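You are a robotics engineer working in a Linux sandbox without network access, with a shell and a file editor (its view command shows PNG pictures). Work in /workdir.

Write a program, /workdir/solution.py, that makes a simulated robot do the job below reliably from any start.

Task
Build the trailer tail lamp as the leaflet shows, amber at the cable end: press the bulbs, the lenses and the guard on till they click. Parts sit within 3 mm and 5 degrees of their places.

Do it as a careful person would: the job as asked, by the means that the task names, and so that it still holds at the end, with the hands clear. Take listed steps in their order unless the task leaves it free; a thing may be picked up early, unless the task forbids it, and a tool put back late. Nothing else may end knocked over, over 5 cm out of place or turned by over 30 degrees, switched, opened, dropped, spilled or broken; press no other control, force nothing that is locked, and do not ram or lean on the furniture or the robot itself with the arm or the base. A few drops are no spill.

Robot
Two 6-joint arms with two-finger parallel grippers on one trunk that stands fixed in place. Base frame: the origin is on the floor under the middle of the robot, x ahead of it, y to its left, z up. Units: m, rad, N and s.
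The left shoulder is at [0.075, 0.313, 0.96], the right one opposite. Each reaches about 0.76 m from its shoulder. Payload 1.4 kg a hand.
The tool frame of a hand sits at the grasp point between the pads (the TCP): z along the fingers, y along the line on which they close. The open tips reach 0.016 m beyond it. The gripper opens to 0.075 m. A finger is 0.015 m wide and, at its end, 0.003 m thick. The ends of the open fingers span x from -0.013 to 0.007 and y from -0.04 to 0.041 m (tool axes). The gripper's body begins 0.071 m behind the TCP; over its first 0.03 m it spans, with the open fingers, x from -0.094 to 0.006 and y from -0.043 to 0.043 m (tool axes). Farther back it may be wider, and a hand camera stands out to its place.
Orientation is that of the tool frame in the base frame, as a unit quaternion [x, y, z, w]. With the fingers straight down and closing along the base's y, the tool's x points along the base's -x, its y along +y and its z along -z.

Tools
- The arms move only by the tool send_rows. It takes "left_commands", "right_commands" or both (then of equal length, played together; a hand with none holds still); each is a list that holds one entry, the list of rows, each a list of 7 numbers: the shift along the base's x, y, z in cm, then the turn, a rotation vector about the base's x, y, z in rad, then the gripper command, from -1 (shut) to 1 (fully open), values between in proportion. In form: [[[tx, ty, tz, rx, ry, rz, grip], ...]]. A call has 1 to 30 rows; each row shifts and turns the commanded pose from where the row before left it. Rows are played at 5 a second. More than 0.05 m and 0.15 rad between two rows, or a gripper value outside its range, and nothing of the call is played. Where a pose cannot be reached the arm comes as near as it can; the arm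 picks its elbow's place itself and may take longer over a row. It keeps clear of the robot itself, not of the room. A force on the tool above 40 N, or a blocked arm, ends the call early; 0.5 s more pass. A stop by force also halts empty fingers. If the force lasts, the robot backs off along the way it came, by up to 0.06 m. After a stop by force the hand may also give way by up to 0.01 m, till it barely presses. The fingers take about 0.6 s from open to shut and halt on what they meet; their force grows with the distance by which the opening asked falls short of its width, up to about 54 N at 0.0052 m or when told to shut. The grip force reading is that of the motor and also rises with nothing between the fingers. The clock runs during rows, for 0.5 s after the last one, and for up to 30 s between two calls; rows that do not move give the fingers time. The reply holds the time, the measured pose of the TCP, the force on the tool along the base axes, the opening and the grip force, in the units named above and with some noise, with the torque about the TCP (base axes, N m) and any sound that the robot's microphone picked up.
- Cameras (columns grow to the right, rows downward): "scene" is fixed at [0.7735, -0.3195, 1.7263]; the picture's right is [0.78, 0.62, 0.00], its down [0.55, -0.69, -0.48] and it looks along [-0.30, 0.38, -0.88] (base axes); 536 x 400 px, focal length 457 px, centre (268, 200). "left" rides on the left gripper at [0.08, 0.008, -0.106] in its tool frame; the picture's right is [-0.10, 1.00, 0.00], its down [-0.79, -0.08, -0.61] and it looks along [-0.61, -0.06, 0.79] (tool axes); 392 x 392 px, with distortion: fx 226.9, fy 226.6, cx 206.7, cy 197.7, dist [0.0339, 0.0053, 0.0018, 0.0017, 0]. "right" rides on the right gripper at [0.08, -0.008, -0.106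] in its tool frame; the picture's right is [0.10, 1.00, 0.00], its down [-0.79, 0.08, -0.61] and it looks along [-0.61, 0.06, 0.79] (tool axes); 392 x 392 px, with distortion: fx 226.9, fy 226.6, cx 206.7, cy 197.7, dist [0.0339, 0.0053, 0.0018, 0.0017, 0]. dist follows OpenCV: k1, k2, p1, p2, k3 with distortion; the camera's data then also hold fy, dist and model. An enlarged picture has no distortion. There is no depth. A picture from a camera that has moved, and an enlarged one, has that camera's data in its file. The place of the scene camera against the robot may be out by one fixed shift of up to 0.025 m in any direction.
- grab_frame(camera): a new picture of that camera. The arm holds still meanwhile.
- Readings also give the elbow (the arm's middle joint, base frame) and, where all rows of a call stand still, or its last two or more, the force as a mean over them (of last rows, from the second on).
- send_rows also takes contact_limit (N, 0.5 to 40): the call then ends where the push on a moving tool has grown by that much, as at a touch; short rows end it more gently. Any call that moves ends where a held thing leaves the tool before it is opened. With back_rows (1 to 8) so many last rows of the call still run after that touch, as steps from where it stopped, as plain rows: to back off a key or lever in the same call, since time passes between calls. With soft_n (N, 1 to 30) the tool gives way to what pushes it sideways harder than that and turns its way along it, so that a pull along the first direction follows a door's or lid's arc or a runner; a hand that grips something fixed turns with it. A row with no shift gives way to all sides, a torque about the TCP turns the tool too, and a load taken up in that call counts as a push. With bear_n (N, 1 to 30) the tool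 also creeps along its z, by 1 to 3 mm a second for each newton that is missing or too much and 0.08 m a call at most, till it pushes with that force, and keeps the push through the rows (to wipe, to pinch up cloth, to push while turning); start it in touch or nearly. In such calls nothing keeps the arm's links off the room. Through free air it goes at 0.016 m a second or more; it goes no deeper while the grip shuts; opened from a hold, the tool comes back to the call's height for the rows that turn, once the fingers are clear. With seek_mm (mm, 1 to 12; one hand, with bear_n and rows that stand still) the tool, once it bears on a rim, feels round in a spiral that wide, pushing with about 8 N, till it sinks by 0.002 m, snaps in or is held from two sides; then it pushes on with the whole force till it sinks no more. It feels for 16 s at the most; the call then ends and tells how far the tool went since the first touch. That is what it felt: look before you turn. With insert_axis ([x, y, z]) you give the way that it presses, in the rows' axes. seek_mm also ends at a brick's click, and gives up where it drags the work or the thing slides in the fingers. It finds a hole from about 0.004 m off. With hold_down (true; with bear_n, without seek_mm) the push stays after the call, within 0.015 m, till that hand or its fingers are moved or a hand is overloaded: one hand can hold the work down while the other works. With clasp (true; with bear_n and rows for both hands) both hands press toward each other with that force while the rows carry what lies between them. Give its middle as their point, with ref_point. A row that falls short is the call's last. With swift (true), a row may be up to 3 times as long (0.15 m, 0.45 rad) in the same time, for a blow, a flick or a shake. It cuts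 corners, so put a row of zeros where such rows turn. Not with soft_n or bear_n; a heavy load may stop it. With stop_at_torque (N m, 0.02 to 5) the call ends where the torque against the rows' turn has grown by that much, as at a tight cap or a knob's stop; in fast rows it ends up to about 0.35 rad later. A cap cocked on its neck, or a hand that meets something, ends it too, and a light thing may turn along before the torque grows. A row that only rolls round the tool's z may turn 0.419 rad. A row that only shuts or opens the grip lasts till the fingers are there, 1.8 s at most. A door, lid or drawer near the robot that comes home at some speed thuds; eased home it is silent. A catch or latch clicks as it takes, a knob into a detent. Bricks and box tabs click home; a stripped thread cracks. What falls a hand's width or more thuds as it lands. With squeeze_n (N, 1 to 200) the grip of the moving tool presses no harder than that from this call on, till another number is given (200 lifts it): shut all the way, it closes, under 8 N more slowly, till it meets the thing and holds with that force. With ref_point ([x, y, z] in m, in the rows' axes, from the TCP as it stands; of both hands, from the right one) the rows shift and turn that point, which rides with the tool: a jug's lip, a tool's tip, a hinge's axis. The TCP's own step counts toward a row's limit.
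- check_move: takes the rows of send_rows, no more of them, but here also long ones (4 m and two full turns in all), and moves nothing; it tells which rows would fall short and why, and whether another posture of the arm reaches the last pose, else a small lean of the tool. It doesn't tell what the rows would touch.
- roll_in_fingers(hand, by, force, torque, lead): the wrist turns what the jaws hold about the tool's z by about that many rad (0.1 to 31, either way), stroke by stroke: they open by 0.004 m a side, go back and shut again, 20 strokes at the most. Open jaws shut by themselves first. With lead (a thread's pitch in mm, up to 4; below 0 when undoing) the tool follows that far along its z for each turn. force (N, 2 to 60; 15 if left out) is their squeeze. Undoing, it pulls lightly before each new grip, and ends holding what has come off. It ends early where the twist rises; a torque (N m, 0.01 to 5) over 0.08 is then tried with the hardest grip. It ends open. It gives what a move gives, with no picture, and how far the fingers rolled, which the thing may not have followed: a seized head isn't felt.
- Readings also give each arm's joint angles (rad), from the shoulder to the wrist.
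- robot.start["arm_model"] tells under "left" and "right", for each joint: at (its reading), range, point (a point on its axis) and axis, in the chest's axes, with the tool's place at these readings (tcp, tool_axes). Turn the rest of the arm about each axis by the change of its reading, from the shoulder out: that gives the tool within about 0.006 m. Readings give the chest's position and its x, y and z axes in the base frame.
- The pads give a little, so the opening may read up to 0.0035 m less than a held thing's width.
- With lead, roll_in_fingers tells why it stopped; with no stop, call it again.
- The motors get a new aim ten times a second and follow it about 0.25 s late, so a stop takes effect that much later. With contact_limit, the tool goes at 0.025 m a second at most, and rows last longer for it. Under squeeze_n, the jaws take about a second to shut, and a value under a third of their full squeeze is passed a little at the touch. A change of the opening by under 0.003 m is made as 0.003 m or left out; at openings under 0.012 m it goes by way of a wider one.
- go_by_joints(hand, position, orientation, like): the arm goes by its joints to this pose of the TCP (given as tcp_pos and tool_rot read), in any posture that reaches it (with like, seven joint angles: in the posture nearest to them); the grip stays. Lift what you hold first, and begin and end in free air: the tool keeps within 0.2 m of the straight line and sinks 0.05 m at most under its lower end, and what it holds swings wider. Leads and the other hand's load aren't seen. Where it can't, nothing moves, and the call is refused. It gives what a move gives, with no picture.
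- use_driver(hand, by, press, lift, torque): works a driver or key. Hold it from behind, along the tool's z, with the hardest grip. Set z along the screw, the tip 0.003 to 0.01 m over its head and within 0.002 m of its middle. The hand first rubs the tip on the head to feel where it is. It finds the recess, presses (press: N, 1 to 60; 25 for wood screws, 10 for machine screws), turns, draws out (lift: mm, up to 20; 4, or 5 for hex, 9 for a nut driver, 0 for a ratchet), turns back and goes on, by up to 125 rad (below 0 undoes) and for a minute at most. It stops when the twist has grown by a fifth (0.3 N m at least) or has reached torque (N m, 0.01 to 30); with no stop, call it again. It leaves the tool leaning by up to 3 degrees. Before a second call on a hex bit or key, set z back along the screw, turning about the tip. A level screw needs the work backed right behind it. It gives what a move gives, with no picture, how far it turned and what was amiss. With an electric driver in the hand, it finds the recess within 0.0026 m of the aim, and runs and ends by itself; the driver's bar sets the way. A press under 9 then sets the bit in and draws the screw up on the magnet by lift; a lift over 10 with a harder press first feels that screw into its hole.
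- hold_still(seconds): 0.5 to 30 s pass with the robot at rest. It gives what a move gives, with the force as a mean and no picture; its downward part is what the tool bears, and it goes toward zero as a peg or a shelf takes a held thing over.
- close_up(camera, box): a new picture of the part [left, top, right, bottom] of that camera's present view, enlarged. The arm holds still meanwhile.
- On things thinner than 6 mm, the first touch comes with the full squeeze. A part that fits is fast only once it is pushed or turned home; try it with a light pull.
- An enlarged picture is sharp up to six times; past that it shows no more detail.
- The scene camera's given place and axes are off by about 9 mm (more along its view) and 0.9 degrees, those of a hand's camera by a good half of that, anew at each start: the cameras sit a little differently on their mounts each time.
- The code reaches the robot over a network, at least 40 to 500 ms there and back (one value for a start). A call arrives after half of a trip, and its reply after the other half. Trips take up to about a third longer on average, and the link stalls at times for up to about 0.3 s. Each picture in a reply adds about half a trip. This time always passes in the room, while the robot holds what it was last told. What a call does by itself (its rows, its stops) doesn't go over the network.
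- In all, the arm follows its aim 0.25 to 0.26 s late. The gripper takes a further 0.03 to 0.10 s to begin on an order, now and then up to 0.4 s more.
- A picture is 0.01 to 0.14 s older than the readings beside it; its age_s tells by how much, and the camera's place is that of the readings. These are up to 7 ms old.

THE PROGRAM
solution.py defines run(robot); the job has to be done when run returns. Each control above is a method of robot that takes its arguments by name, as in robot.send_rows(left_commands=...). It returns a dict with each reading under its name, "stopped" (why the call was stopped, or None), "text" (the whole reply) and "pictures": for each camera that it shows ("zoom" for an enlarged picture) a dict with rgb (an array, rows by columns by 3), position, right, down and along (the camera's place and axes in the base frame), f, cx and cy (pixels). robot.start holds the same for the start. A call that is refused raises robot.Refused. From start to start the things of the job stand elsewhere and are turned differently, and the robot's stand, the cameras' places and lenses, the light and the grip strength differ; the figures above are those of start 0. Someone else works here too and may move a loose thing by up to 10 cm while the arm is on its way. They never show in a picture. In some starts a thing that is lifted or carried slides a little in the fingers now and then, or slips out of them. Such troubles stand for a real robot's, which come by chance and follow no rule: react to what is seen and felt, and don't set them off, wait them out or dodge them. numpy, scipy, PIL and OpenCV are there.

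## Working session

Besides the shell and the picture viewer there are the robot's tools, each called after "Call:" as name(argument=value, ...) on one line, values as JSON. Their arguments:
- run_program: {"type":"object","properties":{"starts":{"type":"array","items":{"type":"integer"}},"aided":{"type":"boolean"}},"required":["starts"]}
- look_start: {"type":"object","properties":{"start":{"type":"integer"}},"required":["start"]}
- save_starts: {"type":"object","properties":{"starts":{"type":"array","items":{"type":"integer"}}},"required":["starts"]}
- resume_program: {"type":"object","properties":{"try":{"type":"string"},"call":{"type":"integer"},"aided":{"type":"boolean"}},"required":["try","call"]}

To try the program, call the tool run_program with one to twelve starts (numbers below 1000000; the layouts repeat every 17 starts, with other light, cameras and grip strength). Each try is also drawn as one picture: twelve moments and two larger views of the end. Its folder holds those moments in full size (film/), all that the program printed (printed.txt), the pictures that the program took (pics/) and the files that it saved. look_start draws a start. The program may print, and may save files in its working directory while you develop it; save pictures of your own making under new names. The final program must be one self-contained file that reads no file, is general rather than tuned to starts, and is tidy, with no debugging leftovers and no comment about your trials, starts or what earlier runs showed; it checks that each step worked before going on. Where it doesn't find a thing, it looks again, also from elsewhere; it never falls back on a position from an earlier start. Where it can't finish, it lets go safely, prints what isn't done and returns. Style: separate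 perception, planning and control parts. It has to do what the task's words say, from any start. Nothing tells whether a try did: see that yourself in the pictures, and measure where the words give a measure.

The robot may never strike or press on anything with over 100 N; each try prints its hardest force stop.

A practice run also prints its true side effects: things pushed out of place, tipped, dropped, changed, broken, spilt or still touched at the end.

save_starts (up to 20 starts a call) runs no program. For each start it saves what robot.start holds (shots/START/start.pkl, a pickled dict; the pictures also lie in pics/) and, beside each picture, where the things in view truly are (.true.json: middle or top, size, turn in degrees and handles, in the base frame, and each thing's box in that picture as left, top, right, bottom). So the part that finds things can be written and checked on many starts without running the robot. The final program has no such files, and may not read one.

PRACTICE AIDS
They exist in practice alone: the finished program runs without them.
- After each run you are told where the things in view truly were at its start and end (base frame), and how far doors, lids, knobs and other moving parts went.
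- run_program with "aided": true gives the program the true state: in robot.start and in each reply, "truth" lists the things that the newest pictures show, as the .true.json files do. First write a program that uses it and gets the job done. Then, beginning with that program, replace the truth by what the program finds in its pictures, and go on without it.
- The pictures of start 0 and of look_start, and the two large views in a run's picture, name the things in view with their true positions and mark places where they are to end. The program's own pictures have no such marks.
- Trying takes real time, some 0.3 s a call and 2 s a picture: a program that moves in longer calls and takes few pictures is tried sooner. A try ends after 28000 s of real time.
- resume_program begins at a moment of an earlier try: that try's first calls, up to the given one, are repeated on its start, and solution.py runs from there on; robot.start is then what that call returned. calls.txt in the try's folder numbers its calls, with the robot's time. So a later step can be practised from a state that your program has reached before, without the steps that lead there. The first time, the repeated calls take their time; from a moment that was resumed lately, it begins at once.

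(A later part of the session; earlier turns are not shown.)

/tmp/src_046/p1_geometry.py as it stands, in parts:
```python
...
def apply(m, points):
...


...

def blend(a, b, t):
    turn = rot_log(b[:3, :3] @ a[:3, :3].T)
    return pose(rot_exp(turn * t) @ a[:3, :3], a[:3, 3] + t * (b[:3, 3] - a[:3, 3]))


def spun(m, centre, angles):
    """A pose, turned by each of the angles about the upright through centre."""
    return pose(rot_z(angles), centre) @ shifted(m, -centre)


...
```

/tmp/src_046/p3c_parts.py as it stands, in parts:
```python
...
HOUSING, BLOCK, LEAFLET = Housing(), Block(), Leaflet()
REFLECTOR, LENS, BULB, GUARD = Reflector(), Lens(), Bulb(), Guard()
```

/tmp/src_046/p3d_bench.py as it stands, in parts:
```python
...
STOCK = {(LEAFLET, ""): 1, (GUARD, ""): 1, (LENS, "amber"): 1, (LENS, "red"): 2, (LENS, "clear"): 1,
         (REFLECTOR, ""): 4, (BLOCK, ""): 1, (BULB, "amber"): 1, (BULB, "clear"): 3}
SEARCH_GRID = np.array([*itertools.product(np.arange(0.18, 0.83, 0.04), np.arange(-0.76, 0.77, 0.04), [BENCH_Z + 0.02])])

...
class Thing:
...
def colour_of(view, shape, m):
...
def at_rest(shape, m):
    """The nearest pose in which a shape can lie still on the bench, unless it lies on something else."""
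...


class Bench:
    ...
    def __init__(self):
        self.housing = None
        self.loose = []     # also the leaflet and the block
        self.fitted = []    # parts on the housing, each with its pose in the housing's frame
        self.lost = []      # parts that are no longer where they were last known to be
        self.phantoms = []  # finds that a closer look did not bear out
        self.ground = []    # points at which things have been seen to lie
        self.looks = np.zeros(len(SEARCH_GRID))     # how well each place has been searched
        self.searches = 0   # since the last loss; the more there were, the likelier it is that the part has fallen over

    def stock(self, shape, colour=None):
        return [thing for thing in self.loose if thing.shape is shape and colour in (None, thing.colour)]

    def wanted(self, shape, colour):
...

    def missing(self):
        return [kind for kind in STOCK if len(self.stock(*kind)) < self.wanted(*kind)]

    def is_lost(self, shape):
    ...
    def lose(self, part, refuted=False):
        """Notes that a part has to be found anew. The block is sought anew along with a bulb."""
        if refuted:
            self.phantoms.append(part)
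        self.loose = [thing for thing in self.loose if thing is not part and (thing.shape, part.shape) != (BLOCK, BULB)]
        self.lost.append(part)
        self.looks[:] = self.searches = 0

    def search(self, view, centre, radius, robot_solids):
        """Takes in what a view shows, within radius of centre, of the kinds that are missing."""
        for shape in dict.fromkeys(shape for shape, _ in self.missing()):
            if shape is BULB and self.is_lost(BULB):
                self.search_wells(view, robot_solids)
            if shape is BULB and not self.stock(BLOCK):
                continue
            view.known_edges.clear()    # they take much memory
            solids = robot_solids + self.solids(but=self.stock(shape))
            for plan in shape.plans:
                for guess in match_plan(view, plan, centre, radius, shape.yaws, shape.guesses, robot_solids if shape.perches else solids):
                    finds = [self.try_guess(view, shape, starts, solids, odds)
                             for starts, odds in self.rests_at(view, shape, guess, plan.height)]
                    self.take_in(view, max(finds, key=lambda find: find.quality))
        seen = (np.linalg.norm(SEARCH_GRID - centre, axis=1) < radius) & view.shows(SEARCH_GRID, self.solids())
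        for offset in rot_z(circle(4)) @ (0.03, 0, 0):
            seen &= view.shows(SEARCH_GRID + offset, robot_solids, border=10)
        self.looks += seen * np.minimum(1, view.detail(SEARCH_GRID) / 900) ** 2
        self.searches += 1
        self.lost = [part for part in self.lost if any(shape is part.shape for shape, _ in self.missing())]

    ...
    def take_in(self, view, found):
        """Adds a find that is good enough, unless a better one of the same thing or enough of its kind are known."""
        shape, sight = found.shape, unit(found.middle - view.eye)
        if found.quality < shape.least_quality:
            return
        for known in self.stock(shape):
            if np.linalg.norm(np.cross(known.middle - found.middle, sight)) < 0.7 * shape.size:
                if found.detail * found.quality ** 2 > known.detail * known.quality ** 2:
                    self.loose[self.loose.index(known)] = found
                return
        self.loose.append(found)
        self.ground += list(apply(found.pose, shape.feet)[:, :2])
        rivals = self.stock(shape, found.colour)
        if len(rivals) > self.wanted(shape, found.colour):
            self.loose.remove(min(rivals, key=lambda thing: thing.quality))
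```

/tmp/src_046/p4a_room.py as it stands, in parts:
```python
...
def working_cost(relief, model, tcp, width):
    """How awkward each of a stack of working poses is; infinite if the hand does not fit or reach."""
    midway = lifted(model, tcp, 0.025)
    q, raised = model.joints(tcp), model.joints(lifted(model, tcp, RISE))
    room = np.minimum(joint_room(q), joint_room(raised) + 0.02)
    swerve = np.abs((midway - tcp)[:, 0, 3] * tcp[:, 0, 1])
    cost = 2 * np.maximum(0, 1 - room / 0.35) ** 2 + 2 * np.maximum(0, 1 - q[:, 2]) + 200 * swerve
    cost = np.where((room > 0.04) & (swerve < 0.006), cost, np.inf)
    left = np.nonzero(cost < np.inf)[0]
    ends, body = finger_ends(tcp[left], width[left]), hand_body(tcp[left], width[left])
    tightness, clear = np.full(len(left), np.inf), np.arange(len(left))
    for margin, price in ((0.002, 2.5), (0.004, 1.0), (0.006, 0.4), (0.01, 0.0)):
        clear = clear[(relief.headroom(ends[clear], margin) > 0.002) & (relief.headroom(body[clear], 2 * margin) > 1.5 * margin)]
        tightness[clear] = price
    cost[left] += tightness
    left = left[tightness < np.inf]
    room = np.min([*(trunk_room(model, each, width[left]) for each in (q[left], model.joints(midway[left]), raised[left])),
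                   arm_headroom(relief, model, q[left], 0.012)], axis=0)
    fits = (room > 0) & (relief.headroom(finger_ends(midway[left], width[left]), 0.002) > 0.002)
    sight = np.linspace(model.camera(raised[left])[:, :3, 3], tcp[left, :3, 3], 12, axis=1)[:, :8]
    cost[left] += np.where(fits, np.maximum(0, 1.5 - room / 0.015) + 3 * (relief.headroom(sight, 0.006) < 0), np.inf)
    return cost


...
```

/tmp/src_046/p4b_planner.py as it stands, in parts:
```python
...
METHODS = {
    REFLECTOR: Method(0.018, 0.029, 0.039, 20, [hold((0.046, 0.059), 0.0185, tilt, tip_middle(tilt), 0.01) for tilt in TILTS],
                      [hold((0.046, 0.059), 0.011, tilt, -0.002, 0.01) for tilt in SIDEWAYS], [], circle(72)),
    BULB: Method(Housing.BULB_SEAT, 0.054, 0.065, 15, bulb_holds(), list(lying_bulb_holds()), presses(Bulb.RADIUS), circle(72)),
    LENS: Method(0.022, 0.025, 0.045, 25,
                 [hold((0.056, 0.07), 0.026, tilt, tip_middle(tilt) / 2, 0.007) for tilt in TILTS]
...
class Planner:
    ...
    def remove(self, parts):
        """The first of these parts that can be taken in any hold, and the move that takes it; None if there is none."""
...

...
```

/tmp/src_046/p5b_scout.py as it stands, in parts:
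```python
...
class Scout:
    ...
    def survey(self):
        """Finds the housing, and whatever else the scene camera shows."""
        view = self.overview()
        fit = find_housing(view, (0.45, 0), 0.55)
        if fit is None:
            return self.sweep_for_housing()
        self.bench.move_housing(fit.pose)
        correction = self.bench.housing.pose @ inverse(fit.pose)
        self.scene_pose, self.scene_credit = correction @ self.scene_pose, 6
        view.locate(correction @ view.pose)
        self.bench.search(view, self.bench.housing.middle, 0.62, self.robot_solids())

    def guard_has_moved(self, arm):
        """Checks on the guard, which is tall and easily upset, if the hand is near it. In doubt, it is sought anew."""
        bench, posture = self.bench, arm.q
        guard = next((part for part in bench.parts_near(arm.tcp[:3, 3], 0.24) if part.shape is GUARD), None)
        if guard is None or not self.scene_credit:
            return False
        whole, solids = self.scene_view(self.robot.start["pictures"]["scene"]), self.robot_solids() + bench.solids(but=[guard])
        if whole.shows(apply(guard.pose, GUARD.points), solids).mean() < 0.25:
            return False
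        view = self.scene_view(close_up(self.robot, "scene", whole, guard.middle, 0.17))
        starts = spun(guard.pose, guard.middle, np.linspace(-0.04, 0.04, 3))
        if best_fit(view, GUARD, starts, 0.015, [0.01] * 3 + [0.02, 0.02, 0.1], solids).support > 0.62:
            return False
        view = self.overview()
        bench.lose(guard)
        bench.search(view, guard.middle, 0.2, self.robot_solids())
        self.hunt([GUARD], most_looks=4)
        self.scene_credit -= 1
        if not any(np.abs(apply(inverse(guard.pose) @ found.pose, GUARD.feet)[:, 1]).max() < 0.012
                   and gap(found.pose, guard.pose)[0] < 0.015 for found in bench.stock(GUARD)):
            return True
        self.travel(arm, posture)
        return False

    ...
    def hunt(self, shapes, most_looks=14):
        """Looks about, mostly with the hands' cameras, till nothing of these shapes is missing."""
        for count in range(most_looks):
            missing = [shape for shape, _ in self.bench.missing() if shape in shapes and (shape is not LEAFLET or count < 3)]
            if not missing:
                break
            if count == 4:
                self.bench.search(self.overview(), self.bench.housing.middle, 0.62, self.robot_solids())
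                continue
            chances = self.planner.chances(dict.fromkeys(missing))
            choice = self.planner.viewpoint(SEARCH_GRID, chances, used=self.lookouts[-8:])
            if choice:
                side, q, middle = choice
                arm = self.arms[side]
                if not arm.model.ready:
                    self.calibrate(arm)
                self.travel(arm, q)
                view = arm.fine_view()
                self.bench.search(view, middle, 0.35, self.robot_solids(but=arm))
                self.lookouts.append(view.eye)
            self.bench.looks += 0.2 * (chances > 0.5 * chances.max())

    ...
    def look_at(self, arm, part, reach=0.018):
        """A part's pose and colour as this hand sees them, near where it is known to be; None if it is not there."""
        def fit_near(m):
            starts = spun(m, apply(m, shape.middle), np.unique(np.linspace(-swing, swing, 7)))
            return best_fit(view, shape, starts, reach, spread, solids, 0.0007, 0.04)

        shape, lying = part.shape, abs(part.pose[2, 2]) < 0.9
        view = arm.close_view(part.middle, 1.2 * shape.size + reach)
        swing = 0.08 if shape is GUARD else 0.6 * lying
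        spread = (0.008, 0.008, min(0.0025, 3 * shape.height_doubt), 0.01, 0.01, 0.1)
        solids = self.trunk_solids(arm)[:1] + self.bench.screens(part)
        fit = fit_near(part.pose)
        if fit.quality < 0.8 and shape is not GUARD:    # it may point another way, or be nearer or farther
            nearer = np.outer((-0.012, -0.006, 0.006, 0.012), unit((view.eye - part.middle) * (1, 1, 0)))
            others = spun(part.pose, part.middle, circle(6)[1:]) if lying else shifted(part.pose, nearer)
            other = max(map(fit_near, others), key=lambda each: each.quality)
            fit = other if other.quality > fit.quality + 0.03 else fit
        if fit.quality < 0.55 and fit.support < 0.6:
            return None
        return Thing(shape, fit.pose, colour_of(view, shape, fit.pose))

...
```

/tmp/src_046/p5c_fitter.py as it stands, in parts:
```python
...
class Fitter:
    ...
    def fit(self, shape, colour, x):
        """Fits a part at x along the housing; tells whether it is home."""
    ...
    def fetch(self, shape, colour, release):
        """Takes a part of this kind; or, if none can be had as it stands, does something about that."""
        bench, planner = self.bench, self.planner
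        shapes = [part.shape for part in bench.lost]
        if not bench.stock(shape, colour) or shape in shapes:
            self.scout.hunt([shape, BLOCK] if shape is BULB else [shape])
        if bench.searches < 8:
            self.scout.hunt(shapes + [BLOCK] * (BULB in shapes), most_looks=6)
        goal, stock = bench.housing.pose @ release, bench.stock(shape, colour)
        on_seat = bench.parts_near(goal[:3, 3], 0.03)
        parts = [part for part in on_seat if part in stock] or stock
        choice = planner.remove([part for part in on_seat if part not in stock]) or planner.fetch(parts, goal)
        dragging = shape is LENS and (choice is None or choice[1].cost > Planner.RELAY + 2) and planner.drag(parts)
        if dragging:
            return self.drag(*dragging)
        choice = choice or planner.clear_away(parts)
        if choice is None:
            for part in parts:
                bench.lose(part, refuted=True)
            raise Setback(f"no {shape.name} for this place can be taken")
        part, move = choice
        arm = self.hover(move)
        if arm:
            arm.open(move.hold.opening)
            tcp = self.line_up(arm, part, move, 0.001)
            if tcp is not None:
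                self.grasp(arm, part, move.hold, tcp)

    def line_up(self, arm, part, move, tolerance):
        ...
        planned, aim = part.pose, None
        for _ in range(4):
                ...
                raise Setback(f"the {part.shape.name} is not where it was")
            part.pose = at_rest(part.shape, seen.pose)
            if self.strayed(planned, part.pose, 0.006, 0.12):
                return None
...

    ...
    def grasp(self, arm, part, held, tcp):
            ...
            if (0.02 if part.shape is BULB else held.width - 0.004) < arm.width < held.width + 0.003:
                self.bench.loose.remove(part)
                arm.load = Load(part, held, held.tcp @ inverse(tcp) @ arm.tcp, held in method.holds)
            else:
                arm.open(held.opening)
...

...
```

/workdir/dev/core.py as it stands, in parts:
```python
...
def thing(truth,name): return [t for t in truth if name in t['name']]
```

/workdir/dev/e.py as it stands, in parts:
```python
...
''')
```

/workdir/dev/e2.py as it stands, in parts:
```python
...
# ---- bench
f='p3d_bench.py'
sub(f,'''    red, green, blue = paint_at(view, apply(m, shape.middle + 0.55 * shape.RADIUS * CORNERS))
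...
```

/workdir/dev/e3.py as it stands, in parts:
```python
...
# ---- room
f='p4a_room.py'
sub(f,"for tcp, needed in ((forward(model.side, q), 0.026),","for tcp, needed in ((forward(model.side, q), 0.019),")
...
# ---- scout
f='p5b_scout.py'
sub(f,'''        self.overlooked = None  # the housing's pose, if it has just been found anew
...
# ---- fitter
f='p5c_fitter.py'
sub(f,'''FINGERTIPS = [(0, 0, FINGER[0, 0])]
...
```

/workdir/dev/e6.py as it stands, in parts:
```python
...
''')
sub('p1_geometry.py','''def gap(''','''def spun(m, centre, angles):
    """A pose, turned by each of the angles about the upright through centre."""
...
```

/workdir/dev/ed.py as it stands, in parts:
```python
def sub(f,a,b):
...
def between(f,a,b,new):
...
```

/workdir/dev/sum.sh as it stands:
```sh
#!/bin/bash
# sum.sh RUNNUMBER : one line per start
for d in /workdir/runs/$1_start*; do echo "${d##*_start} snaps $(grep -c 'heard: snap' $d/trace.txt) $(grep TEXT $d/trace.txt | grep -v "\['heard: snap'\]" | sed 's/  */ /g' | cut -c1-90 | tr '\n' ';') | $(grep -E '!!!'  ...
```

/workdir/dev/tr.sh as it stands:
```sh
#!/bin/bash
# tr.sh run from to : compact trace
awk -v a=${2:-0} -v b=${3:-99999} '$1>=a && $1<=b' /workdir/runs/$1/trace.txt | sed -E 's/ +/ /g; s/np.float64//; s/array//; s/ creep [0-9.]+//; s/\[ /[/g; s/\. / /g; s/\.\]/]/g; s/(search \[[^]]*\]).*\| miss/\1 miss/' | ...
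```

```bash
cd /workdir/dev && cat >> e.py <<'EOF'
between('p1_geometry.py','def blend(a, b, t):','def spun(','')
sub('p3d_bench.py','''SEARCH_GRID = np''','''SURE = 0.67     # a find of less quality may be a mistake
SEARCH_GRID = np''')
sub('p3d_bench.py','''    def missing(self):
        return [kind for kind in STOCK if len(self.stock(*kind)) < self.wanted(*kind)]
''','''    def missing(self, least_quality=0.0):
        return [kind for kind in STOCK if sum(thing.quality >= least_quality for thing in self.stock(*kind)) < self.wanted(*kind)]
''')
sub('p3d_bench.py','''        self.lost.append(part)
        self.looks[:] = self.searches = 0
''','''        self.searches = 0
        if part.quality >= SURE or not refuted:
            self.lost.append(part)
            self.looks[:] = 0
''')
sub('p3d_bench.py','''of the kinds that are missing."""
        for shape in dict.fromkeys(shape for shape, _ in self.missing()):''','''of the kinds that are missing or in doubt."""
        for shape in dict.fromkeys(shape for shape, _ in self.missing(SURE)):''')
sub('p3d_bench.py','''shape is part.shape for shape, _ in self.missing())]''','''shape is part.shape for shape, _ in self.missing(SURE))]''')
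sub('p3d_bench.py','''                    self.loose[self.loose.index(known)] = found
                return
        self.loose.append(found)
        self.ground += list(apply(found.pose, shape.feet)[:, :2])
''','''                    self.loose[self.loose.index(known)] = found
                found.quality = known.quality = max(found.quality, known.quality)
                return
        self.loose.append(found)
''')
sub('p3d_bench.py','''        if found.quality < shape.least_quality:
            return
''','''        if found.quality < shape.least_quality:
            return
        if found.quality >= SURE:
            self.ground += list(apply(found.pose, shape.feet)[:, :2])
''')
sub('p5b_scout.py','''till nothing of these shapes is missing."""''','''till nothing of these shapes is missing.

        Only the first few looks are spent on the leaflet, and on kinds of which some finds are in doubt.
        """''')
sub('p5b_scout.py','''            missing = [shape for shape, _ in self.bench.missing() if shape in shapes and (shape is not LEAFLET or count < 3)]
''','''            early = count < 3
            missing = [shape for shape, _ in self.bench.missing(SURE * early) if shape in shapes and (shape is not LEAFLET or early)]
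''')
sub('p5b_scout.py','''return Thing(shape, fit.pose, colour_of(view, shape, fit.pose))''','''return Thing(shape, fit.pose, colour_of(view, shape, fit.pose), fit.quality)''')
sub('p5b_scout.py','''correction @ self.scene_pose, 6''','''correction @ self.scene_pose, 10''')
sub('p5b_scout.py','''solids).support > 0.62:''','''solids).support > 0.57:''')
sub('p5b_scout.py','''bench, posture = self.bench, arm.q
''','''bench, posture = self.bench, arm.q + arm.lag
''')
sub('p5c_fitter.py','''        shapes = [part.shape for part in bench.lost]
        if not bench.stock(shape, colour) or shape in shapes:
            self.scout.hunt([shape, BLOCK] if shape is BULB else [shape])
        if bench.searches < 8:
            self.scout.hunt(shapes + [BLOCK] * (BULB in shapes), most_looks=6)
''','''        missing = [each for each, _ in bench.missing() if each in METHODS]
        if shape in missing:
            self.scout.hunt([shape, BLOCK] if shape is BULB else [shape])
        if bench.searches < 8:
            self.scout.hunt(missing + [BLOCK] * (BULB in missing), most_looks=6)
''')
sub('p5c_fitter.py','''            part.pose = at_rest(part.shape, seen.pose)
            if self.strayed''','''            part.pose, part.quality = at_rest(part.shape, seen.pose), max(part.quality, seen.quality)
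            if self.strayed''')
sub('p5c_fitter.py','''                self.bench.loose.remove(part)
''','''                self.bench.loose.remove(part)
                part.quality = max(part.quality, SURE)
''')
sub('p4a_room.py','''    cost = 2 * np.maximum(0, 1 - room / 0.35) ** 2 + 2 * np.maximum(0, 1 - q[:, 2]) + 200 * swerve
''','''    stretch = 2 * np.maximum(0, 1 - q[:, 2]) + np.clip(1.25 - raised[:, 2], 0, 0.4)
    cost = 2 * np.maximum(0, 1 - room / 0.35) ** 2 + stretch + 200 * swerve
''')
EOF
python e.py && cd .. && ./build.sh; W=200 dev/tr.sh 046_start102 606 618
```

```text
2545 solution.py
 608 miss 4.0/5.6 1.2/-1.5 1.2/0.9 1.1/1.3 1.0/-0.6 |
 608 TEXT ['heard: snap']
 609 push 0.5,-0.3,-0.3(2,-2,8) 0.5,-0.5,-1.0(5,-2,9) 0.1,-0.1,-1.5(3,-2,11) -0.6,0.2,-2.3(-1,0,13) -0.5,0.6,-2.8(1,-1,16) -0.5,-0.3,-4.2(2,-1,18) -0.1,-1.0,-0.9(-2,1,3)
 610 === FIT lens clear 0.102 t=1484
 610 FETCH right cost 3.8 tilt 58 az 41 at [704 32 740] w 54
 616 fit lens sup 0.67 q 0.69 [2.6 0.4 2.4] [-8 8 13]
 616 fit lens sup 0.39 q 0.49 [0.4 -4.3 -1 ] [-6 -4 10]
 616 fit lens sup 0.66 q 0.68 [-1.6 -3.8 2.4] [-9 8 10]
 616 fit lens sup 0.64 q 0.67 [6.5 4.2 2.6] [-14 11 18]
 616 fit lens sup 0.45 q 0.52 [1.3 -5 12.5] [-22 14 -18]
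 616 !!! SETBACK the right arm does not reach that far
 616 FETCH left cost 5.2 tilt 41 az -22 at [707 32 740] w 56
 616 DRAG ('right cost 1.3 tilt 0 az -74 at [707 32 740] w 0', ([-33.7, -49.6, 0 ]))
```

Call:
run_program(starts=[110,109,111,112,113,114,115,116,117,118])

```text
start 110: the program ran to its end; ended at 1686 s after 762 calls; force stops 0; side effects: none; picture: runs/050_start110/film.png
truly, at the start (base frame, m): tail lamp housing middle [0.38, 0.24, 0.757], turned -90.0 degrees; reflector middle [0.191, 0.29, 0.751], turned -20.0 degrees; reflector middle [0.459, 0.506, 0.751], turned -19.0 degrees; reflector middle [0.572, 0.391, 0.751], turned 17.0 degrees; reflector middle [0.446, 0.595, 0.751], turned 39.0 degrees; amber bulb middle [0.265, 0.192, 0.765], turned -90.0 degrees; amber lens middle [0.437, -0.143, 0.763], turned -120.0 degrees; clear bulb middle [0.304, 0.311, 0.75], turned -66.0 degrees; red lens middle [0.633, -0.183, 0.763], turned -4.0 degrees; clear bulb middle [0.314, 0.115, 0.75], turned -8.0 degrees; red lens middle [0.483, 0.053, 0.763], turned -71.0 degrees; clear bulb middle [0.265, 0.248, 0.765], turned -90.0 degrees; white lens middle [0.602, -0.088, 0.763], turned -26.0 degrees; stone guard middle [0.493, 0.269, 0.771], turned 90.0 degrees; leaflet middle [0.757, 0.3, 0.873], turned -89.0 degrees
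truly, at the end (base frame, m): tail lamp housing middle [0.38, 0.24, 0.757], turned -90.0 degrees; reflector middle [0.38, 0.118, 0.769], turned -159.0 degrees; amber lens middle [0.38, 0.322, 0.785], turned -152.0 degrees; red lens middle [0.38, 0.254, 0.785], turned 90.0 degrees; clear bulb middle [0.38, 0.118, 0.778], turned -164.0 degrees; red lens middle [0.38, 0.186, 0.785], turned -25.0 degrees; white lens middle [0.38, 0.118, 0.785], turned -42.0 degrees; stone guard middle [0.38, 0.22, 0.789], turned 90.0 degrees
Setback: the guard has been moved
Setback: the reflector is not where it was
The lamp is built.

start 109: the program ran to its end; ended at 1211 s after 593 calls; force stops 0; side effects: none; picture: runs/050_start109/film.png
truly, at the start (base frame, m): tail lamp housing middle [0.38, -0.26, 0.757], turned -90.0 degrees; reflector middle [0.186, -0.332, 0.751], turned -128.0 degrees; reflector middle [0.483, 0.003, 0.751], turned -17.0 degrees; reflector middle [0.636, -0.028, 0.751], turned 146.0 degrees; reflector middle [0.577, -0.101, 0.751], turned -172.0 degrees; amber bulb middle [0.265, -0.308, 0.765], turned -90.0 degrees; amber lens middle [0.281, -0.542, 0.763], turned 122.0 degrees; clear bulb middle [0.3, -0.207, 0.751], turned -115.0 degrees; red lens middle [0.586, -0.636, 0.763], turned -96.0 degrees; clear bulb middle [0.299, -0.413, 0.75], turned -149.0 degrees; red lens middle [0.494, -0.607, 0.763], turned -26.0 degrees; clear bulb middle [0.265, -0.252, 0.765], turned -90.0 degrees; white lens middle [0.598, -0.522, 0.763], turned -128.0 degrees; stone guard middle [0.52, -0.316, 0.771], turned 80.0 degrees
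truly, at the end (base frame, m): tail lamp housing middle [0.38, -0.26, 0.757], turned -90.0 degrees; reflector middle [0.38, -0.178, 0.769], turned -120.0 degrees; amber bulb middle [0.38, -0.178, 0.778], turned 118.0 degrees; amber lens middle [0.38, -0.178, 0.785], turned 76.0 degrees; clear bulb middle [0.38, -0.382, 0.778], turned 24.0 degrees; red lens middle [0.38, -0.314, 0.785], turned -18.0 degrees; clear bulb middle [0.38, -0.314, 0.778], turned -105.0 degrees; red lens middle [0.38, -0.246, 0.785], turned 45.0 degrees; clear bulb middle [0.38, -0.246, 0.778], turned -100.0 degrees; white lens middle [0.38, -0.382, 0.785], turned 174.0 degrees; stone guard middle [0.38, -0.28, 0.789], turned 90.0 degrees
The lamp is built.

start 111: the program ran to its end; ended at 934 s after 400 calls; force stops 0; side effects: none; picture: runs/050_start111/film.png
truly, at the start (base frame, m): tail lamp housing middle [0.446, 0.087, 0.757], turned -94.0 degrees; reflector middle [0.32, 0.251, 0.751], turned -35.0 degrees; reflector middle [0.602, 0.324, 0.751], turned -48.0 degrees; reflector middle [0.461, 0.396, 0.751], turned -17.0 degrees; reflector middle [0.525, 0.321, 0.751], turned -82.0 degrees; amber bulb middle [0.262, 0.012, 0.75], turned -110.0 degrees; amber lens middle [0.428, -0.269, 0.763], turned 174.0 degrees; clear bulb middle [0.246, 0.159, 0.75], turned -169.0 degrees; red lens middle [0.574, -0.367, 0.763], turned -102.0 degrees; clear bulb middle [0.33, -0.13, 0.75], turned -126.0 degrees; red lens middle [0.454, -0.182, 0.763], turned -7.0 degrees; clear bulb middle [0.257, -0.046, 0.75], turned -132.0 degrees; white lens middle [0.608, -0.118, 0.763], turned -36.0 degrees; stone guard middle [0.567, 0.097, 0.771], turned -82.0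 degrees
truly, at the end (base frame, m): tail lamp housing middle [0.441, 0.09, 0.757], turned -92.0 degrees; reflector middle [0.446, 0.171, 0.769], turned -71.0 degrees; reflector middle [0.602, 0.324, 0.751], turned -48.0 degrees; reflector middle [0.324, 0.235, 0.751], turned -12.0 degrees; reflector middle [0.514, 0.319, 0.751], turned -40.0 degrees; amber bulb middle [0.262, 0.012, 0.75], turned -110.0 degrees; amber lens middle [0.428, -0.269, 0.763], turned 174.0 degrees; clear bulb middle [0.246, 0.159, 0.75], turned -169.0 degrees; red lens middle [0.574, -0.367, 0.763], turned -102.0 degrees; clear bulb middle [0.33, -0.13, 0.75], turned -126.0 degrees; red lens middle [0.454, -0.182, 0.763], turned -7.0 degrees; clear bulb middle [0.257, -0.046, 0.75], turned -132.0 degrees; white lens middle [0.608, -0.118, 0.763], turned -36.0 degrees; stone guard middle [0.567, 0.097, 0.771], turned -82.0 degrees
Setback: the left arm was stopped: stopped in row 7 (left hand): the held thing left the tool; the commanded pose is now the measured one
Setback: the reflector did not go into its seat
Setback: the reflector did not go into its seat
Setback: the reflector did not go into its seat
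Setback: the reflector did not go into its seat
Setback: the reflector did not go into its seat
Setback: the reflector did not go into its seat
Setback: the reflector did not go into its seat
Setback: the reflector did not go into its seat
Setback: the reflector did not go into its seat
Setback: the left arm was stopped: stopped in row 5 (left hand): the held thing left the tool; the commanded pose is now the measured one
Setback: the left hand does not come to rest where it should
Setback: the reflector did not go into its seat
Not done: reflector, reflector, reflector, reflector, amber bulb, clear bulb, clear bulb, clear bulb, amber lens, red lens, red lens, clear lens, guard

start 112: the program ran to its end; ended at 1421 s after 675 calls; force stops 0; side effects: none; picture: runs/050_start112/film.png
truly, at the start (base frame, m): tail lamp housing middle [0.392, -0.243, 0.757], turned -89.0 degrees; reflector middle [0.588, -0.296, 0.751], turned -100.0 degrees; reflector middle [0.275, -0.115, 0.751], turned 42.0 degrees; reflector middle [0.44, -0.011, 0.751], turned -6.0 degrees; reflector middle [0.564, 0.035, 0.751], turned 139.0 degrees; amber bulb middle [0.305, -0.302, 0.75], turned -30.0 degrees; amber lens middle [0.379, -0.607, 0.763], turned -67.0 degrees; clear bulb middle [0.308, -0.19, 0.75], turned 135.0 degrees; red lens middle [0.386, -0.712, 0.763], turned 126.0 degrees; clear bulb middle [0.325, -0.462, 0.75], turned 135.0 degrees; red lens middle [0.476, -0.528, 0.763], turned -82.0 degrees; clear bulb middle [0.265, -0.252, 0.765], turned -90.0 degrees; white lens middle [0.652, -0.476, 0.763], turned -110.0 degrees; stone guard middle [0.501, -0.286, 0.771], turned -87.0 degrees
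truly, at the end (base frame, m): tail lamp housing middle [0.392, -0.243, 0.757], turned -89.0 degrees; reflector middle [0.393, -0.297, 0.769], turned 171.0 degrees; reflector middle [0.39, -0.162, 0.769], turned -97.0 degrees; reflector middle [0.393, -0.229, 0.769], turned -51.0 degrees; amber bulb middle [0.39, -0.161, 0.778], turned 180.0 degrees; amber lens middle [0.39, -0.161, 0.785], turned 157.0 degrees; clear bulb middle [0.395, -0.365, 0.778], turned 150.0 degrees; red lens middle [0.394, -0.297, 0.785], turned 85.0 degrees; clear bulb middle [0.394, -0.297, 0.778], turned 113.0 degrees; red lens middle [0.392, -0.229, 0.785], turned 111.0 degrees; clear bulb middle [0.392, -0.229, 0.778], turned -108.0 degrees; white lens middle [0.395, -0.365, 0.785], turned -180.0 degrees; stone guard middle [0.393, -0.263, 0.789], turned -89.0 degrees
Setback: the lens is not where it was
The lamp is built.

start 113: the program ran to its end; ended at 4501 s after 1145 calls; force stops 0; side effects: tl bulb0 broken; picture: runs/050_start113/film.png
truly, at the start (base frame, m): tail lamp housing middle [0.39, -0.287, 0.757], turned -85.0 degrees; reflector middle [0.345, -0.055, 0.751], turned -58.0 degrees; reflector middle [0.524, 0.103, 0.751], turned -148.0 degrees; reflector middle [0.342, 0.046, 0.751], turned 156.0 degrees; reflector middle [0.548, -0.095, 0.751], turned 17.0 degrees; amber bulb middle [0.222, -0.331, 0.751], turned 62.0 degrees; amber lens middle [0.315, -0.672, 0.763], turned -102.0 degrees; clear bulb middle [0.265, -0.196, 0.765], turned -90.0 degrees; red lens middle [0.471, -0.647, 0.763], turned 110.0 degrees; clear bulb middle [0.268, -0.466, 0.75], turned 154.0 degrees; red lens middle [0.256, -0.585, 0.763], turned 28.0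 degrees; clear bulb middle [0.209, -0.275, 0.75], turned -130.0 degrees; white lens middle [0.425, -0.558, 0.763], turned 9.0 degrees; stone guard middle [0.545, -0.32, 0.771], turned -104.0 degrees
truly, at the end (base frame, m): tail lamp housing middle [0.39, -0.287, 0.757], turned -85.0 degrees; reflector middle [0.389, -0.274, 0.769], turned -118.0 degrees; reflector middle [0.4, -0.409, 0.769], turned 98.0 degrees; reflector middle [0.383, -0.206, 0.769], turned -8.0 degrees; reflector middle [0.394, -0.342, 0.769], turned -90.0 degrees; amber bulb middle [-4.537, 1.154, -60.015], turned -168.0 degrees; amber lens middle [0.315, -0.672, 0.763], turned -102.0 degrees; clear bulb middle [0.265, -0.196, 0.765], turned -90.0 degrees; red lens middle [0.471, -0.647, 0.763], turned 110.0 degrees; clear bulb middle [0.268, -0.466, 0.75], turned 154.0 degrees; red lens middle [0.256, -0.585, 0.763], turned 28.0 degrees; clear bulb middle [0.209, -0.275, 0.75], turned -130.0 degrees; white lens middle [0.425, -0.558, 0.763], turned 9.0 degrees; stone guard middle [0.545, -0.32, 0.771], turned -104.0 degrees
Setback: the right arm was stopped: stopped in row 15 (right hand): the held thing left the tool; the commanded pose is now the measured one
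Setback: no bulb for this place can be taken
Setback: no bulb for this place can be taken
Setback: no bulb for this place can be taken
Setback: no bulb for this place can be taken
Setback: no bulb for this place can be taken
Setback: no bulb for this place can be taken
Setback: no bulb for this place can be taken
Setback: no bulb for this place can be taken
Setback: no bulb for this place can be taken
Setback: no bulb for this place can be taken
Not done: amber bulb, clear bulb, clear bulb, clear bulb, amber lens, red lens, red lens, clear lens, guard

start 114: the program ran to its end; ended at 1395 s after 651 calls; force stops 0; side effects: none; picture: runs/050_start114/film.png
truly, at the start (base frame, m): tail lamp housing middle [0.389, 0.088, 0.757], turned -49.0 degrees; reflector middle [0.276, 0.498, 0.751], turned -124.0 degrees; reflector middle [0.411, 0.342, 0.751], turned -2.0 degrees; reflector middle [0.614, 0.158, 0.751], turned -133.0 degrees; reflector middle [0.343, 0.397, 0.751], turned -5.0 degrees; amber bulb middle [0.334, -0.03, 0.765], turned -45.0 degrees; amber lens middle [0.648, -0.291, 0.763], turned 78.0 degrees; clear bulb middle [0.186, 0.147, 0.75], turned -108.0 degrees; red lens middle [0.774, -0.198, 0.763], turned -46.0 degrees; clear bulb middle [0.432, -0.119, 0.75], turned -73.0 degrees; red lens middle [0.513, -0.156, 0.763], turned -11.0 degrees; clear bulb middle [0.258, 0.091, 0.75], turned 33.0 degrees; white lens middle [0.571, -0.07, 0.763], turned 42.0 degrees; stone guard middle [0.489, 0.143, 0.771], turned -42.0 degrees
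truly, at the end (base frame, m): tail lamp housing middle [0.389, 0.087, 0.757], turned -48.0 degrees; reflector middle [0.47, -0.004, 0.769], turned -127.0 degrees; amber lens middle [0.335, 0.148, 0.785], turned 158.0 degrees; clear bulb middle [0.47, -0.004, 0.778], turned 140.0 degrees; red lens middle [0.425, 0.047, 0.785], turned 23.0 degrees; red lens middle [0.38, 0.098, 0.785], turned -112.0 degrees; white lens middle [0.47, -0.004, 0.785], turned -43.0 degrees; stone guard middle [0.403, 0.072, 0.789], turned -48.0 degrees; end cover middle [-0.262, 0.735, 0.755], turned -45.0 degrees; carb cleaner can middle [0.219, 0.87, 0.838], turned -36.0 degrees
The lamp is built.

start 115: the program ran to its end; ended at 1550 s after 731 calls; force stops 1, the hardest at 40 N; side effects: none; picture: runs/050_start115/film.png
truly, at the start (base frame, m): tail lamp housing middle [0.502, -0.165, 0.757], turned -92.0 degrees; reflector middle [0.687, 0.081, 0.751], turned 10.0 degrees; reflector middle [0.508, 0.215, 0.751], turned -64.0 degrees; reflector middle [0.52, 0.074, 0.751], turned -139.0 degrees; reflector middle [0.608, 0.164, 0.751], turned 148.0 degrees; amber bulb middle [0.325, -0.207, 0.75], turned -107.0 degrees; amber lens middle [0.394, -0.53, 0.763], turned 136.0 degrees; clear bulb middle [0.402, -0.034, 0.75], turned 100.0 degrees; red lens middle [0.507, -0.557, 0.763], turned -176.0 degrees; clear bulb middle [0.414, -0.338, 0.75], turned 91.0 degrees; red lens middle [0.493, -0.419, 0.763], turned 110.0 degrees; clear bulb middle [0.365, -0.152, 0.765], turned -90.0 degrees; white lens middle [0.694, -0.442, 0.763], turned 26.0 degrees; stone guard middle [0.624, -0.117, 0.771], turned -95.0 degrees
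truly, at the end (base frame, m): tail lamp housing middle [0.503, -0.165, 0.757], turned -92.0 degrees; reflector middle [0.499, -0.287, 0.769], turned -70.0 degrees; reflector middle [0.504, -0.151, 0.769], turned -57.0 degrees; reflector middle [0.502, -0.219, 0.769], turned 138.0 degrees; amber lens middle [0.506, -0.083, 0.785], turned -162.0 degrees; red lens middle [0.502, -0.219, 0.785], turned 115.0 degrees; clear bulb middle [0.502, -0.219, 0.778], turned 68.0 degrees; red lens middle [0.504, -0.151, 0.785], turned 143.0 degrees; white lens middle [0.499, -0.287, 0.785], turned 78.0 degrees; stone guard middle [0.503, -0.185, 0.789], turned -92.0 degrees
Setback: the right arm was stopped: stopped in row 2 (right hand): the force on the tool passed its limit at 40 N (the readings are from after the stop); the commanded pose is now the measured one
The lamp is built.

start 116: the program ran to its end; ended at 1614 s after 688 calls; force stops 0; side effects: none; picture: runs/050_start116/film.png
truly, at the start (base frame, m): tail lamp housing middle [0.458, 0.097, 0.757], turned -49.0 degrees; reflector middle [0.442, 0.446, 0.751], turned 116.0 degrees; reflector middle [0.31, 0.288, 0.751], turned 82.0 degrees; reflector middle [0.401, 0.355, 0.751], turned -97.0 degrees; reflector middle [0.234, 0.338, 0.751], turned -56.0 degrees; amber bulb middle [0.357, -0.072, 0.75], turned 122.0 degrees; amber lens middle [0.608, -0.167, 0.763], turned -44.0 degrees; clear bulb middle [0.215, 0.127, 0.75], turned -168.0 degrees; red lens middle [0.738, -0.175, 0.763], turned 172.0 degrees; clear bulb middle [0.445, -0.07, 0.765], turned -45.0 degrees; red lens middle [0.634, -0.082, 0.763], turned 50.0 degrees; clear bulb middle [0.285, -0.012, 0.751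], turned -113.0 degrees; white lens middle [0.721, 0.03, 0.763], turned -33.0 degrees; stone guard middle [0.556, 0.181, 0.771], turned -44.0 degrees
truly, at the end (base frame, m): tail lamp housing middle [0.457, 0.095, 0.757], turned -49.0 degrees; reflector middle [0.537, 0.003, 0.769], turned 117.0 degrees; amber lens middle [0.403, 0.157, 0.785], turned -3.0 degrees; clear bulb middle [0.538, 0.003, 0.778], turned 138.0 degrees; red lens middle [0.493, 0.054, 0.785], turned -123.0 degrees; red lens middle [0.448, 0.106, 0.785], turned 94.0 degrees; white lens middle [0.538, 0.003, 0.785], turned -1.0 degrees; stone guard middle [0.47, 0.08, 0.789], turned -49.0 degrees; end cover middle [-0.191, 0.735, 0.755], turned -45.0 degrees; field yoke middle [-0.258, 0.824, 0.774], turned -45.0 degrees; solenoid plunger middle [-0.166, 0.887, 0.77], turned -45.0 degrees
Setback: the lens did not go into its seat
The lamp is built.

start 117: the program ran to its end; ended at 1764 s after 777 calls; force stops 0; side effects: none; picture: runs/050_start117/film.png
truly, at the start (base frame, m): tail lamp housing middle [0.409, 0.071, 0.757], turned 144.0 degrees; reflector middle [0.418, 0.296, 0.751], turned 87.0 degrees; reflector middle [0.211, 0.278, 0.751], turned -11.0 degrees; reflector middle [0.274, 0.47, 0.751], turned -96.0 degrees; reflector middle [0.3, 0.337, 0.751], turned -78.0 degrees; amber bulb middle [0.353, -0.144, 0.75], turned -101.0 degrees; amber lens middle [0.644, -0.146, 0.763], turned 127.0 degrees; clear bulb middle [0.184, 0.066, 0.75], turned 146.0 degrees; red lens middle [0.691, -0.25, 0.763], turned -166.0 degrees; clear bulb middle [0.562, -0.12, 0.75], turned 170.0 degrees; red lens middle [0.529, -0.192, 0.763], turned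 150.0 degrees; clear bulb middle [0.256, -0.052, 0.75], turned -113.0 degrees; white lens middle [0.712, -0.096, 0.763], turned -55.0 degrees; stone guard middle [0.537, 0.117, 0.771], turned -48.0 degrees
truly, at the end (base frame, m): tail lamp housing middle [0.41, 0.071, 0.757], turned 143.0 degrees; reflector middle [0.311, 0.143, 0.769], turned -131.0 degrees; amber lens middle [0.476, 0.022, 0.785], turned 164.0 degrees; clear bulb middle [0.312, 0.143, 0.778], turned 12.0 degrees; red lens middle [0.366, 0.103, 0.785], turned -170.0 degrees; red lens middle [0.421, 0.063, 0.785], turned 176.0 degrees; white lens middle [0.312, 0.143, 0.785], turned 163.0 degrees; stone guard middle [0.394, 0.083, 0.789], turned 143.0 degrees; end cover middle [-0.226, 0.7, 0.755], turned -45.0 degrees; carb cleaner can middle [0.255, 0.834, 0.838], turned -36.0 degrees; solenoid plunger middle [-0.202, 0.852, 0.77], turned -45.0 degrees
Setback: the bulb did not go into its seat
Setback: the bulb did not go into its seat
The lamp is built.

start 118: the program ran to its end; ended at 1667 s after 750 calls; force stops 0; side effects: none; picture: runs/050_start118/film.png
truly, at the start (base frame, m): tail lamp housing middle [0.386, 0.069, 0.757], turned -48.0 degrees; reflector middle [0.196, 0.088, 0.751], turned -40.0 degrees; reflector middle [0.49, 0.25, 0.751], turned -157.0 degrees; reflector middle [0.208, 0.351, 0.751], turned -148.0 degrees; reflector middle [0.269, 0.288, 0.751], turned -35.0 degrees; amber bulb middle [0.302, -0.078, 0.75], turned -117.0 degrees; amber lens middle [0.635, -0.248, 0.763], turned -119.0 degrees; clear bulb middle [0.246, 0.016, 0.75], turned 117.0 degrees; red lens middle [0.738, -0.206, 0.763], turned -2.0 degrees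; clear bulb middle [0.497, -0.143, 0.75], turned -138.0 degrees; red lens middle [0.593, -0.086, 0.763], turned 85.0 degrees; clear bulb middle [0.273, -0.038, 0.75], turned -95.0 degrees; white lens middle [0.693, -0.036, 0.763], turned 77.0 degrees; stone guard middle [0.489, 0.117, 0.771], turned -50.0 degrees
truly, at the end (base frame, m): tail lamp housing middle [0.386, 0.069, 0.757], turned -48.0 degrees; reflector middle [0.468, -0.021, 0.769], turned 33.0 degrees; amber lens middle [0.331, 0.13, 0.785], turned -28.0 degrees; red lens middle [0.422, 0.029, 0.785], turned 90.0 degrees; clear bulb middle [0.468, -0.021, 0.778], turned 148.0 degrees; red lens middle [0.377, 0.079, 0.785], turned 167.0 degrees; white lens middle [0.468, -0.021, 0.785], turned 153.0 degrees; stone guard middle [0.399, 0.054, 0.789], turned -48.0 degrees; end cover middle [-0.226, 0.7, 0.755], turned -45.0 degrees; carb cleaner can middle [0.254, 0.834, 0.838], turned -36.0 degrees
Setback: the bulb did not go into its seat
Setback: the left arm was stopped: stopped in row 13 (left hand): the held thing left the tool; the commanded pose is now the measured one
The lamp is built.
```

```bash
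cd /workdir; dev/sum.sh 050 | cut -c1-330; for r in 113 118; do n=$(grep "TEXT.*left the tool" runs/050_start$r/trace.txt | awk '{print $1}' | head -1); W=150 dev/tr.sh 050_start$r $((n-12)) $((n+8)) | grep -v " fit "; done; W=150 dev/tr.sh 050_start111 70 150
```

```text
109 snaps 9  | 
110 snaps 9  |  146 LOST guard ; 146 guard has been moved; 262 LOST reflector ; 262 reflector is not where it was;
111 snaps 0  90 TEXT ['stopped in row 7 (left hand): the held thing left the tool; the commanded pose ; 309 TEXT ['stopped in row 5 (left hand): the held thing left the tool; the commanded pose; |  90 left arm was stopped: stopped in row; 90 LOST reflector ; 162 reflector did not go into its seat; 173 reflector did not go into i
112 snaps 9  |  527 LOST lens ; 527 lens is not where it was;
113 snaps 0  208 TEXT ['heard: crash', 'stopped in row 15 (right hand): the held thing left the tool; ; |  208 right arm was stopped: stopped in r; 208 LOST bulb ; 298 SETBACK no bulb for this place can ; 398 SETBACK no bulb for this place can ; 489 SETBACK no bulb for this place can ; 585 SETBACK no bulb for this place can ; 67
114 snaps 9  | 
115 snaps 9  494 TEXT ['heard: snap', 'stopped in row 2 (right hand): the force on the tool passed its; |  412 TAKE BACK; 494 right arm was stopped: stopped in r;
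116 snaps 9  |  436 lens did not go into its seat;
117 snaps 9  |  221 bulb did not go into its seat; 378 bulb did not go into its seat;
118 snaps 9  683 TEXT ['stopped in row 13 (left hand): the held thing left the tool; the commanded pos; |  296 bulb did not go into its seat; 683 left arm was stopped: stopped in ro; 683 LOST guard ;
 197 miss 0.3/-1.1 0.5/-1.3 0.4/-1.3 0.4/-0.1 0.4/-0.1
 198 inspect True
 198 === FIT bulb amber -0.102 t=457
 198 FETCH right cost 4.0 tilt -19 az -2 at [206 -294 752] w 24
 204 miss 1.3/0.7 0.7/0.3 |
 207 miss v 0.6/0.4 0.6/0.4
 207 shut 23.0
 208 TEXT ['heard: crash', 'stopped in row 15 (right hand): the held thing left the tool; the commanded pose is now the measured one']
 208 !!! SETBACK the right arm was stopped: stopped in row 15 (right hand): the held thing left the tool; the commanded pose is now the measured one
 208 !!! LOST bulb [224.6 -294.4 802.2]
 215 search [254 -283 760] miss ['bulbamber'] cpu 17
 678 miss 0.2/2.0 |
 682 miss v 1.0/1.9 1.8/0.2 1.8/0.2
 682 shut 5.5
 683 TEXT ['stopped in row 13 (left hand): the held thing left the tool; the commanded pose is now the measured one']
 683 !!! SETBACK the left arm was stopped: stopped in row 13 (left hand): the held thing left the tool; the commanded pose is now the measured one
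 683 !!! LOST guard [450 119 773.1]
 690 search [457 147 760] miss [] cpu 2
 690 FETCH left cost 0.1 tilt 9 az 40 at [448 120 740] w 6
 74 scene guard 0.93 [-0.5 0.7 0.3]
 76 fit reflector sup 0.95 q 0.87 [-0.4 2 0.7] [-3 -2 0]
 78 miss 0.8/1.6 |
 78 fit reflector sup 0.97 q 0.87 [0 0.4 0.9] [-0 -0 0]
 81 miss v 1.2/0.8 1.2/0.8
 81 shut 45.2
 83 fit reflector sup 0.93 q 0.84 [0.1 0.2 -0.2] [-0 -2 -0]
 83 in hand [1.8 -0.2 -1.6 0.7 11 -3.4]
 83 PUT left cost 0.0 tilt 12 az -94 at [440 160 769] w 46
 85 scene guard 0.85 [-0.8 1.8 1 ]
 86 fit housing sup 0.92 q 0.85 [0.5 0.6 -0.2] [1 -5 -0]
 87 fit reflector sup 0.92 q 0.82 [0.3 0.2 -5.2] [-21 2 -0]
 87 in hand [0 0 0 0 0 0]
 90 miss 2.0/3.0 0.8/0.1
 90 TEXT ['stopped in row 7 (left hand): the held thing left the tool; the commanded pose is now the measured one']
 90 !!! SETBACK the left arm was stopped: stopped in row 7 (left hand): the held thing left the tool; the commanded pose is now the measured one
 90 !!! LOST reflector [439.1 161.8 789.7]
 96 search [427 161 760] miss ['reflector'] cpu 4
 101 search [398 121 760] miss ['reflector'] cpu 6
 107 search [467 225 760] miss ['reflector'] cpu 4
 112 search [441 131 760] miss ['reflector'] cpu 4
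 123 search [433 59 760] miss [] cpu 7
 129 search [438 137 760] miss [] cpu 4
 134 search [438 137 760] miss [] cpu 5
 139 search [439 136 760] miss [] cpu 5
 139 FETCH left cost 0.0 tilt 12 az -69 at [450 386 740] w 46
 142 fit reflector sup 0.96 q 0.88 [-0 1.9 1.4] [-3 -1 0]
 145 miss 0.7/3.2 0.7/-0.2 |
 145 fit reflector sup 0.93 q 0.86 [-0.1 0.3 1.5] [0 0 0]
 148 miss v 0.2/-0.7 0.2/-0.7
 148 shut 45.2
 150 fit reflector sup 0.90 q 0.80 [0.2 -0 -0 ] [1 -1 -0]
 150 in hand [0.9 -0.1 0.8 4.8 2.2 3.3]
 150 PUT left cost 0.0 tilt 12 az -94 at [440 160 769] w 46
```

```bash
cd /workdir && cat build.sh; sed -n '1,32p;88,140p' dev/trace.py; ls runs/050_start113/ck | sort -n | tr '\n' ' ' | cut -c1-100;  ls runs/050_start114/ck | sort -n | tr '\n' ' '; grep "===" runs/050_start114/trace.txt | head -6
```

```text
#!/bin/bash
# build.sh [final | RUN CALL [PARTS]]
cd /workdir; cat src/p*.py > solution.py; [ "$1" = final ] || cat dev/trace.py >> solution.py
[ -n "$2" ] && printf '_CK = "%s"; _PARTS = %s\n' "$(cat runs/$1/ck/$2)" ${3:-99} >> solution.py
python3 -c "import solution" && wc -l solution.py


# ---------------------------------------------------------------- development tracing
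import pickle as _pickle, time as _time
np.set_printoptions(precision=3, suppress=True, linewidth=200)
_LOG = []; _S = {}; _T0 = _time.time()
class _Budget(Exception): pass
def _mm(v): return np.round(np.asarray(v, float) * 1000, 1)
def _say(*a):
    open('trace.txt', 'a').write('%4d ' % _S['robot'].n + ' '.join(map(str, a)) + '\n')
class _Spy:
    def __init__(s, r): s.r = r; s.start = r.start; s.Refused = r.Refused; s.n = 0; s.truth = r.start.get('truth'); s.last = r.start
    def __getattr__(s, name):
        f = getattr(s.r, name)
        def call(**kw):
            if s.n > 1800 or _time.time() - _T0 > 9000: raise _Budget()
            r = f(**kw); s.n += 1; s.last = r if 'time_s' in r else s.last
            if 'truth' in r: s.truth = r['truth']
            odd = [l[:260] for l in r['text'].splitlines() if not l.startswith(('left_', 'right_', 'chest', 'time_s', 'truth', 'stops so far', 'right joints allow', 'left joints allow')) and l.strip()]
            if odd and (name == 'send_rows' or 'heard' in r): _say('      TEXT', odd[:4])
            return r
        return call
def _wrap(cls, name, before=None, after=None):
    f = getattr(cls, name)
    def g(*a, **k):
        if before: before(*a, **k)
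        r = f(*a, **k)
        if after: after(r, *a, **k)
        return r
    setattr(cls, name, g)
def _desc(mv):
    return mv and '%s cost %.1f tilt %d az %d at %s w %.0f' % (mv.side, mv.cost, np.degrees(np.arcsin(-mv.tcp[2, 0])), np.degrees(heading(-mv.tcp[:3, 0])), _mm(mv.part[:3, 3]).round(), mv.hold.width * 1000)
    _read(a, r)
    if _S.get('pushing'): _S['pushing'][1].append('%s(%.0f,%.0f,%.0f)' % (','.join('%.1f' % v for v in _mm(apply(a.tcp, _S['pushing'][0][1]) - apply(*_S['pushing'][0]))), *a.force))
Arm.read = _rd
_wrap(Arm, 'push', lambda a, tcp, p: _S.update(pushing=((tcp, p), [])), lambda r, *a: _say('    push', *_S.pop('pushing')[1]))
import os as _os, io as _io, base64 as _b64, zlib as _zlib
_NAMED = {k: v for k, v in globals().items() if isinstance(v, Shape) or isinstance(v, type) and v.__module__ == Shape.__module__}
class _P(_pickle.Pickler):
    def persistent_id(s, o): return 'robot' if o is _S['robot'] else next((k for k, v in _NAMED.items() if v is o), None)
class _U(_pickle.Unpickler):
    def persistent_load(s, k): return _S['robot'] if k == 'robot' else _NAMED[k]
def _checkpoint(fitter, *a):
    _os.makedirs('ck', exist_ok=True); f = _io.BytesIO(); r = _S['robot']
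    start = dict(r.start, pictures={k: dict(p, rgb=0 * p['rgb']) for k, p in r.start['pictures'].items()})
    _P(f).dump((fitter, start, r.n)); open('ck/%d' % r.n, 'wb').write(_b64.b64encode(_zlib.compress(f.getvalue())))
for _n in ('fetch', 'deliver', 'press', 'inspect', 'take_back'): _wrap(Fitter, _n, _checkpoint)
_CK = None
def _resume(robot):
    fitter, robot.start, robot.n = _U(_io.BytesIO(_zlib.decompress(_b64.b64decode(_CK)))).load(); _S['scout'] = fitter.scout
    for k, v in vars(Fitter(fitter.scout)).items(): vars(fitter).setdefault(k, v)
    vars(fitter.scout).setdefault('overlooked', None)
    vars(fitter.scout).setdefault('scene_pose', _SCENE if '_SCENE' in globals() else None)
    to_do = [(shape, colour, x) for shape, parts in STEPS for colour, x in parts][len(fitter.bench.fitted) - (fitter.placed is not None):][:_PARTS]
    while to_do and fitter.fit(*to_do[0]): to_do.pop(0)
    persist(fitter.finish); print('left', len(to_do))
_run = run
def run(robot):
    _S['robot'] = _Spy(robot)
    try: (_resume if _CK else _run)(_S['robot'])
    except _Budget: print('BUDGET')
    finally:
        _say('END t=%d cpu=%d' % (_S['robot'].last['time_s'], _time.process_time())); _pickle.dump(_LOG, open('log.pkl', 'wb'))
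80 93 109 111 124 136 138 150 166 168 181 196 198 209 298 398 489 585 677 771 865 957 1051 
67 81 94 96 108 121 123 136 155 157 169 182 184 196 209 224 236 250 265 277 286 300 314 329 340 351 356 367 387 402 417 436 454 468 482 498 515 527 547 561 576 594 615 635   67 === FIT reflector  -0.102 t=181
  96 === FIT reflector  -0.034 t=244
 123 === FIT reflector  0.034 t=296
 157 === FIT reflector  0.102 t=355
 184 === FIT bulb amber -0.102 t=402
 224 === FIT bulb clear -0.034 t=475
```

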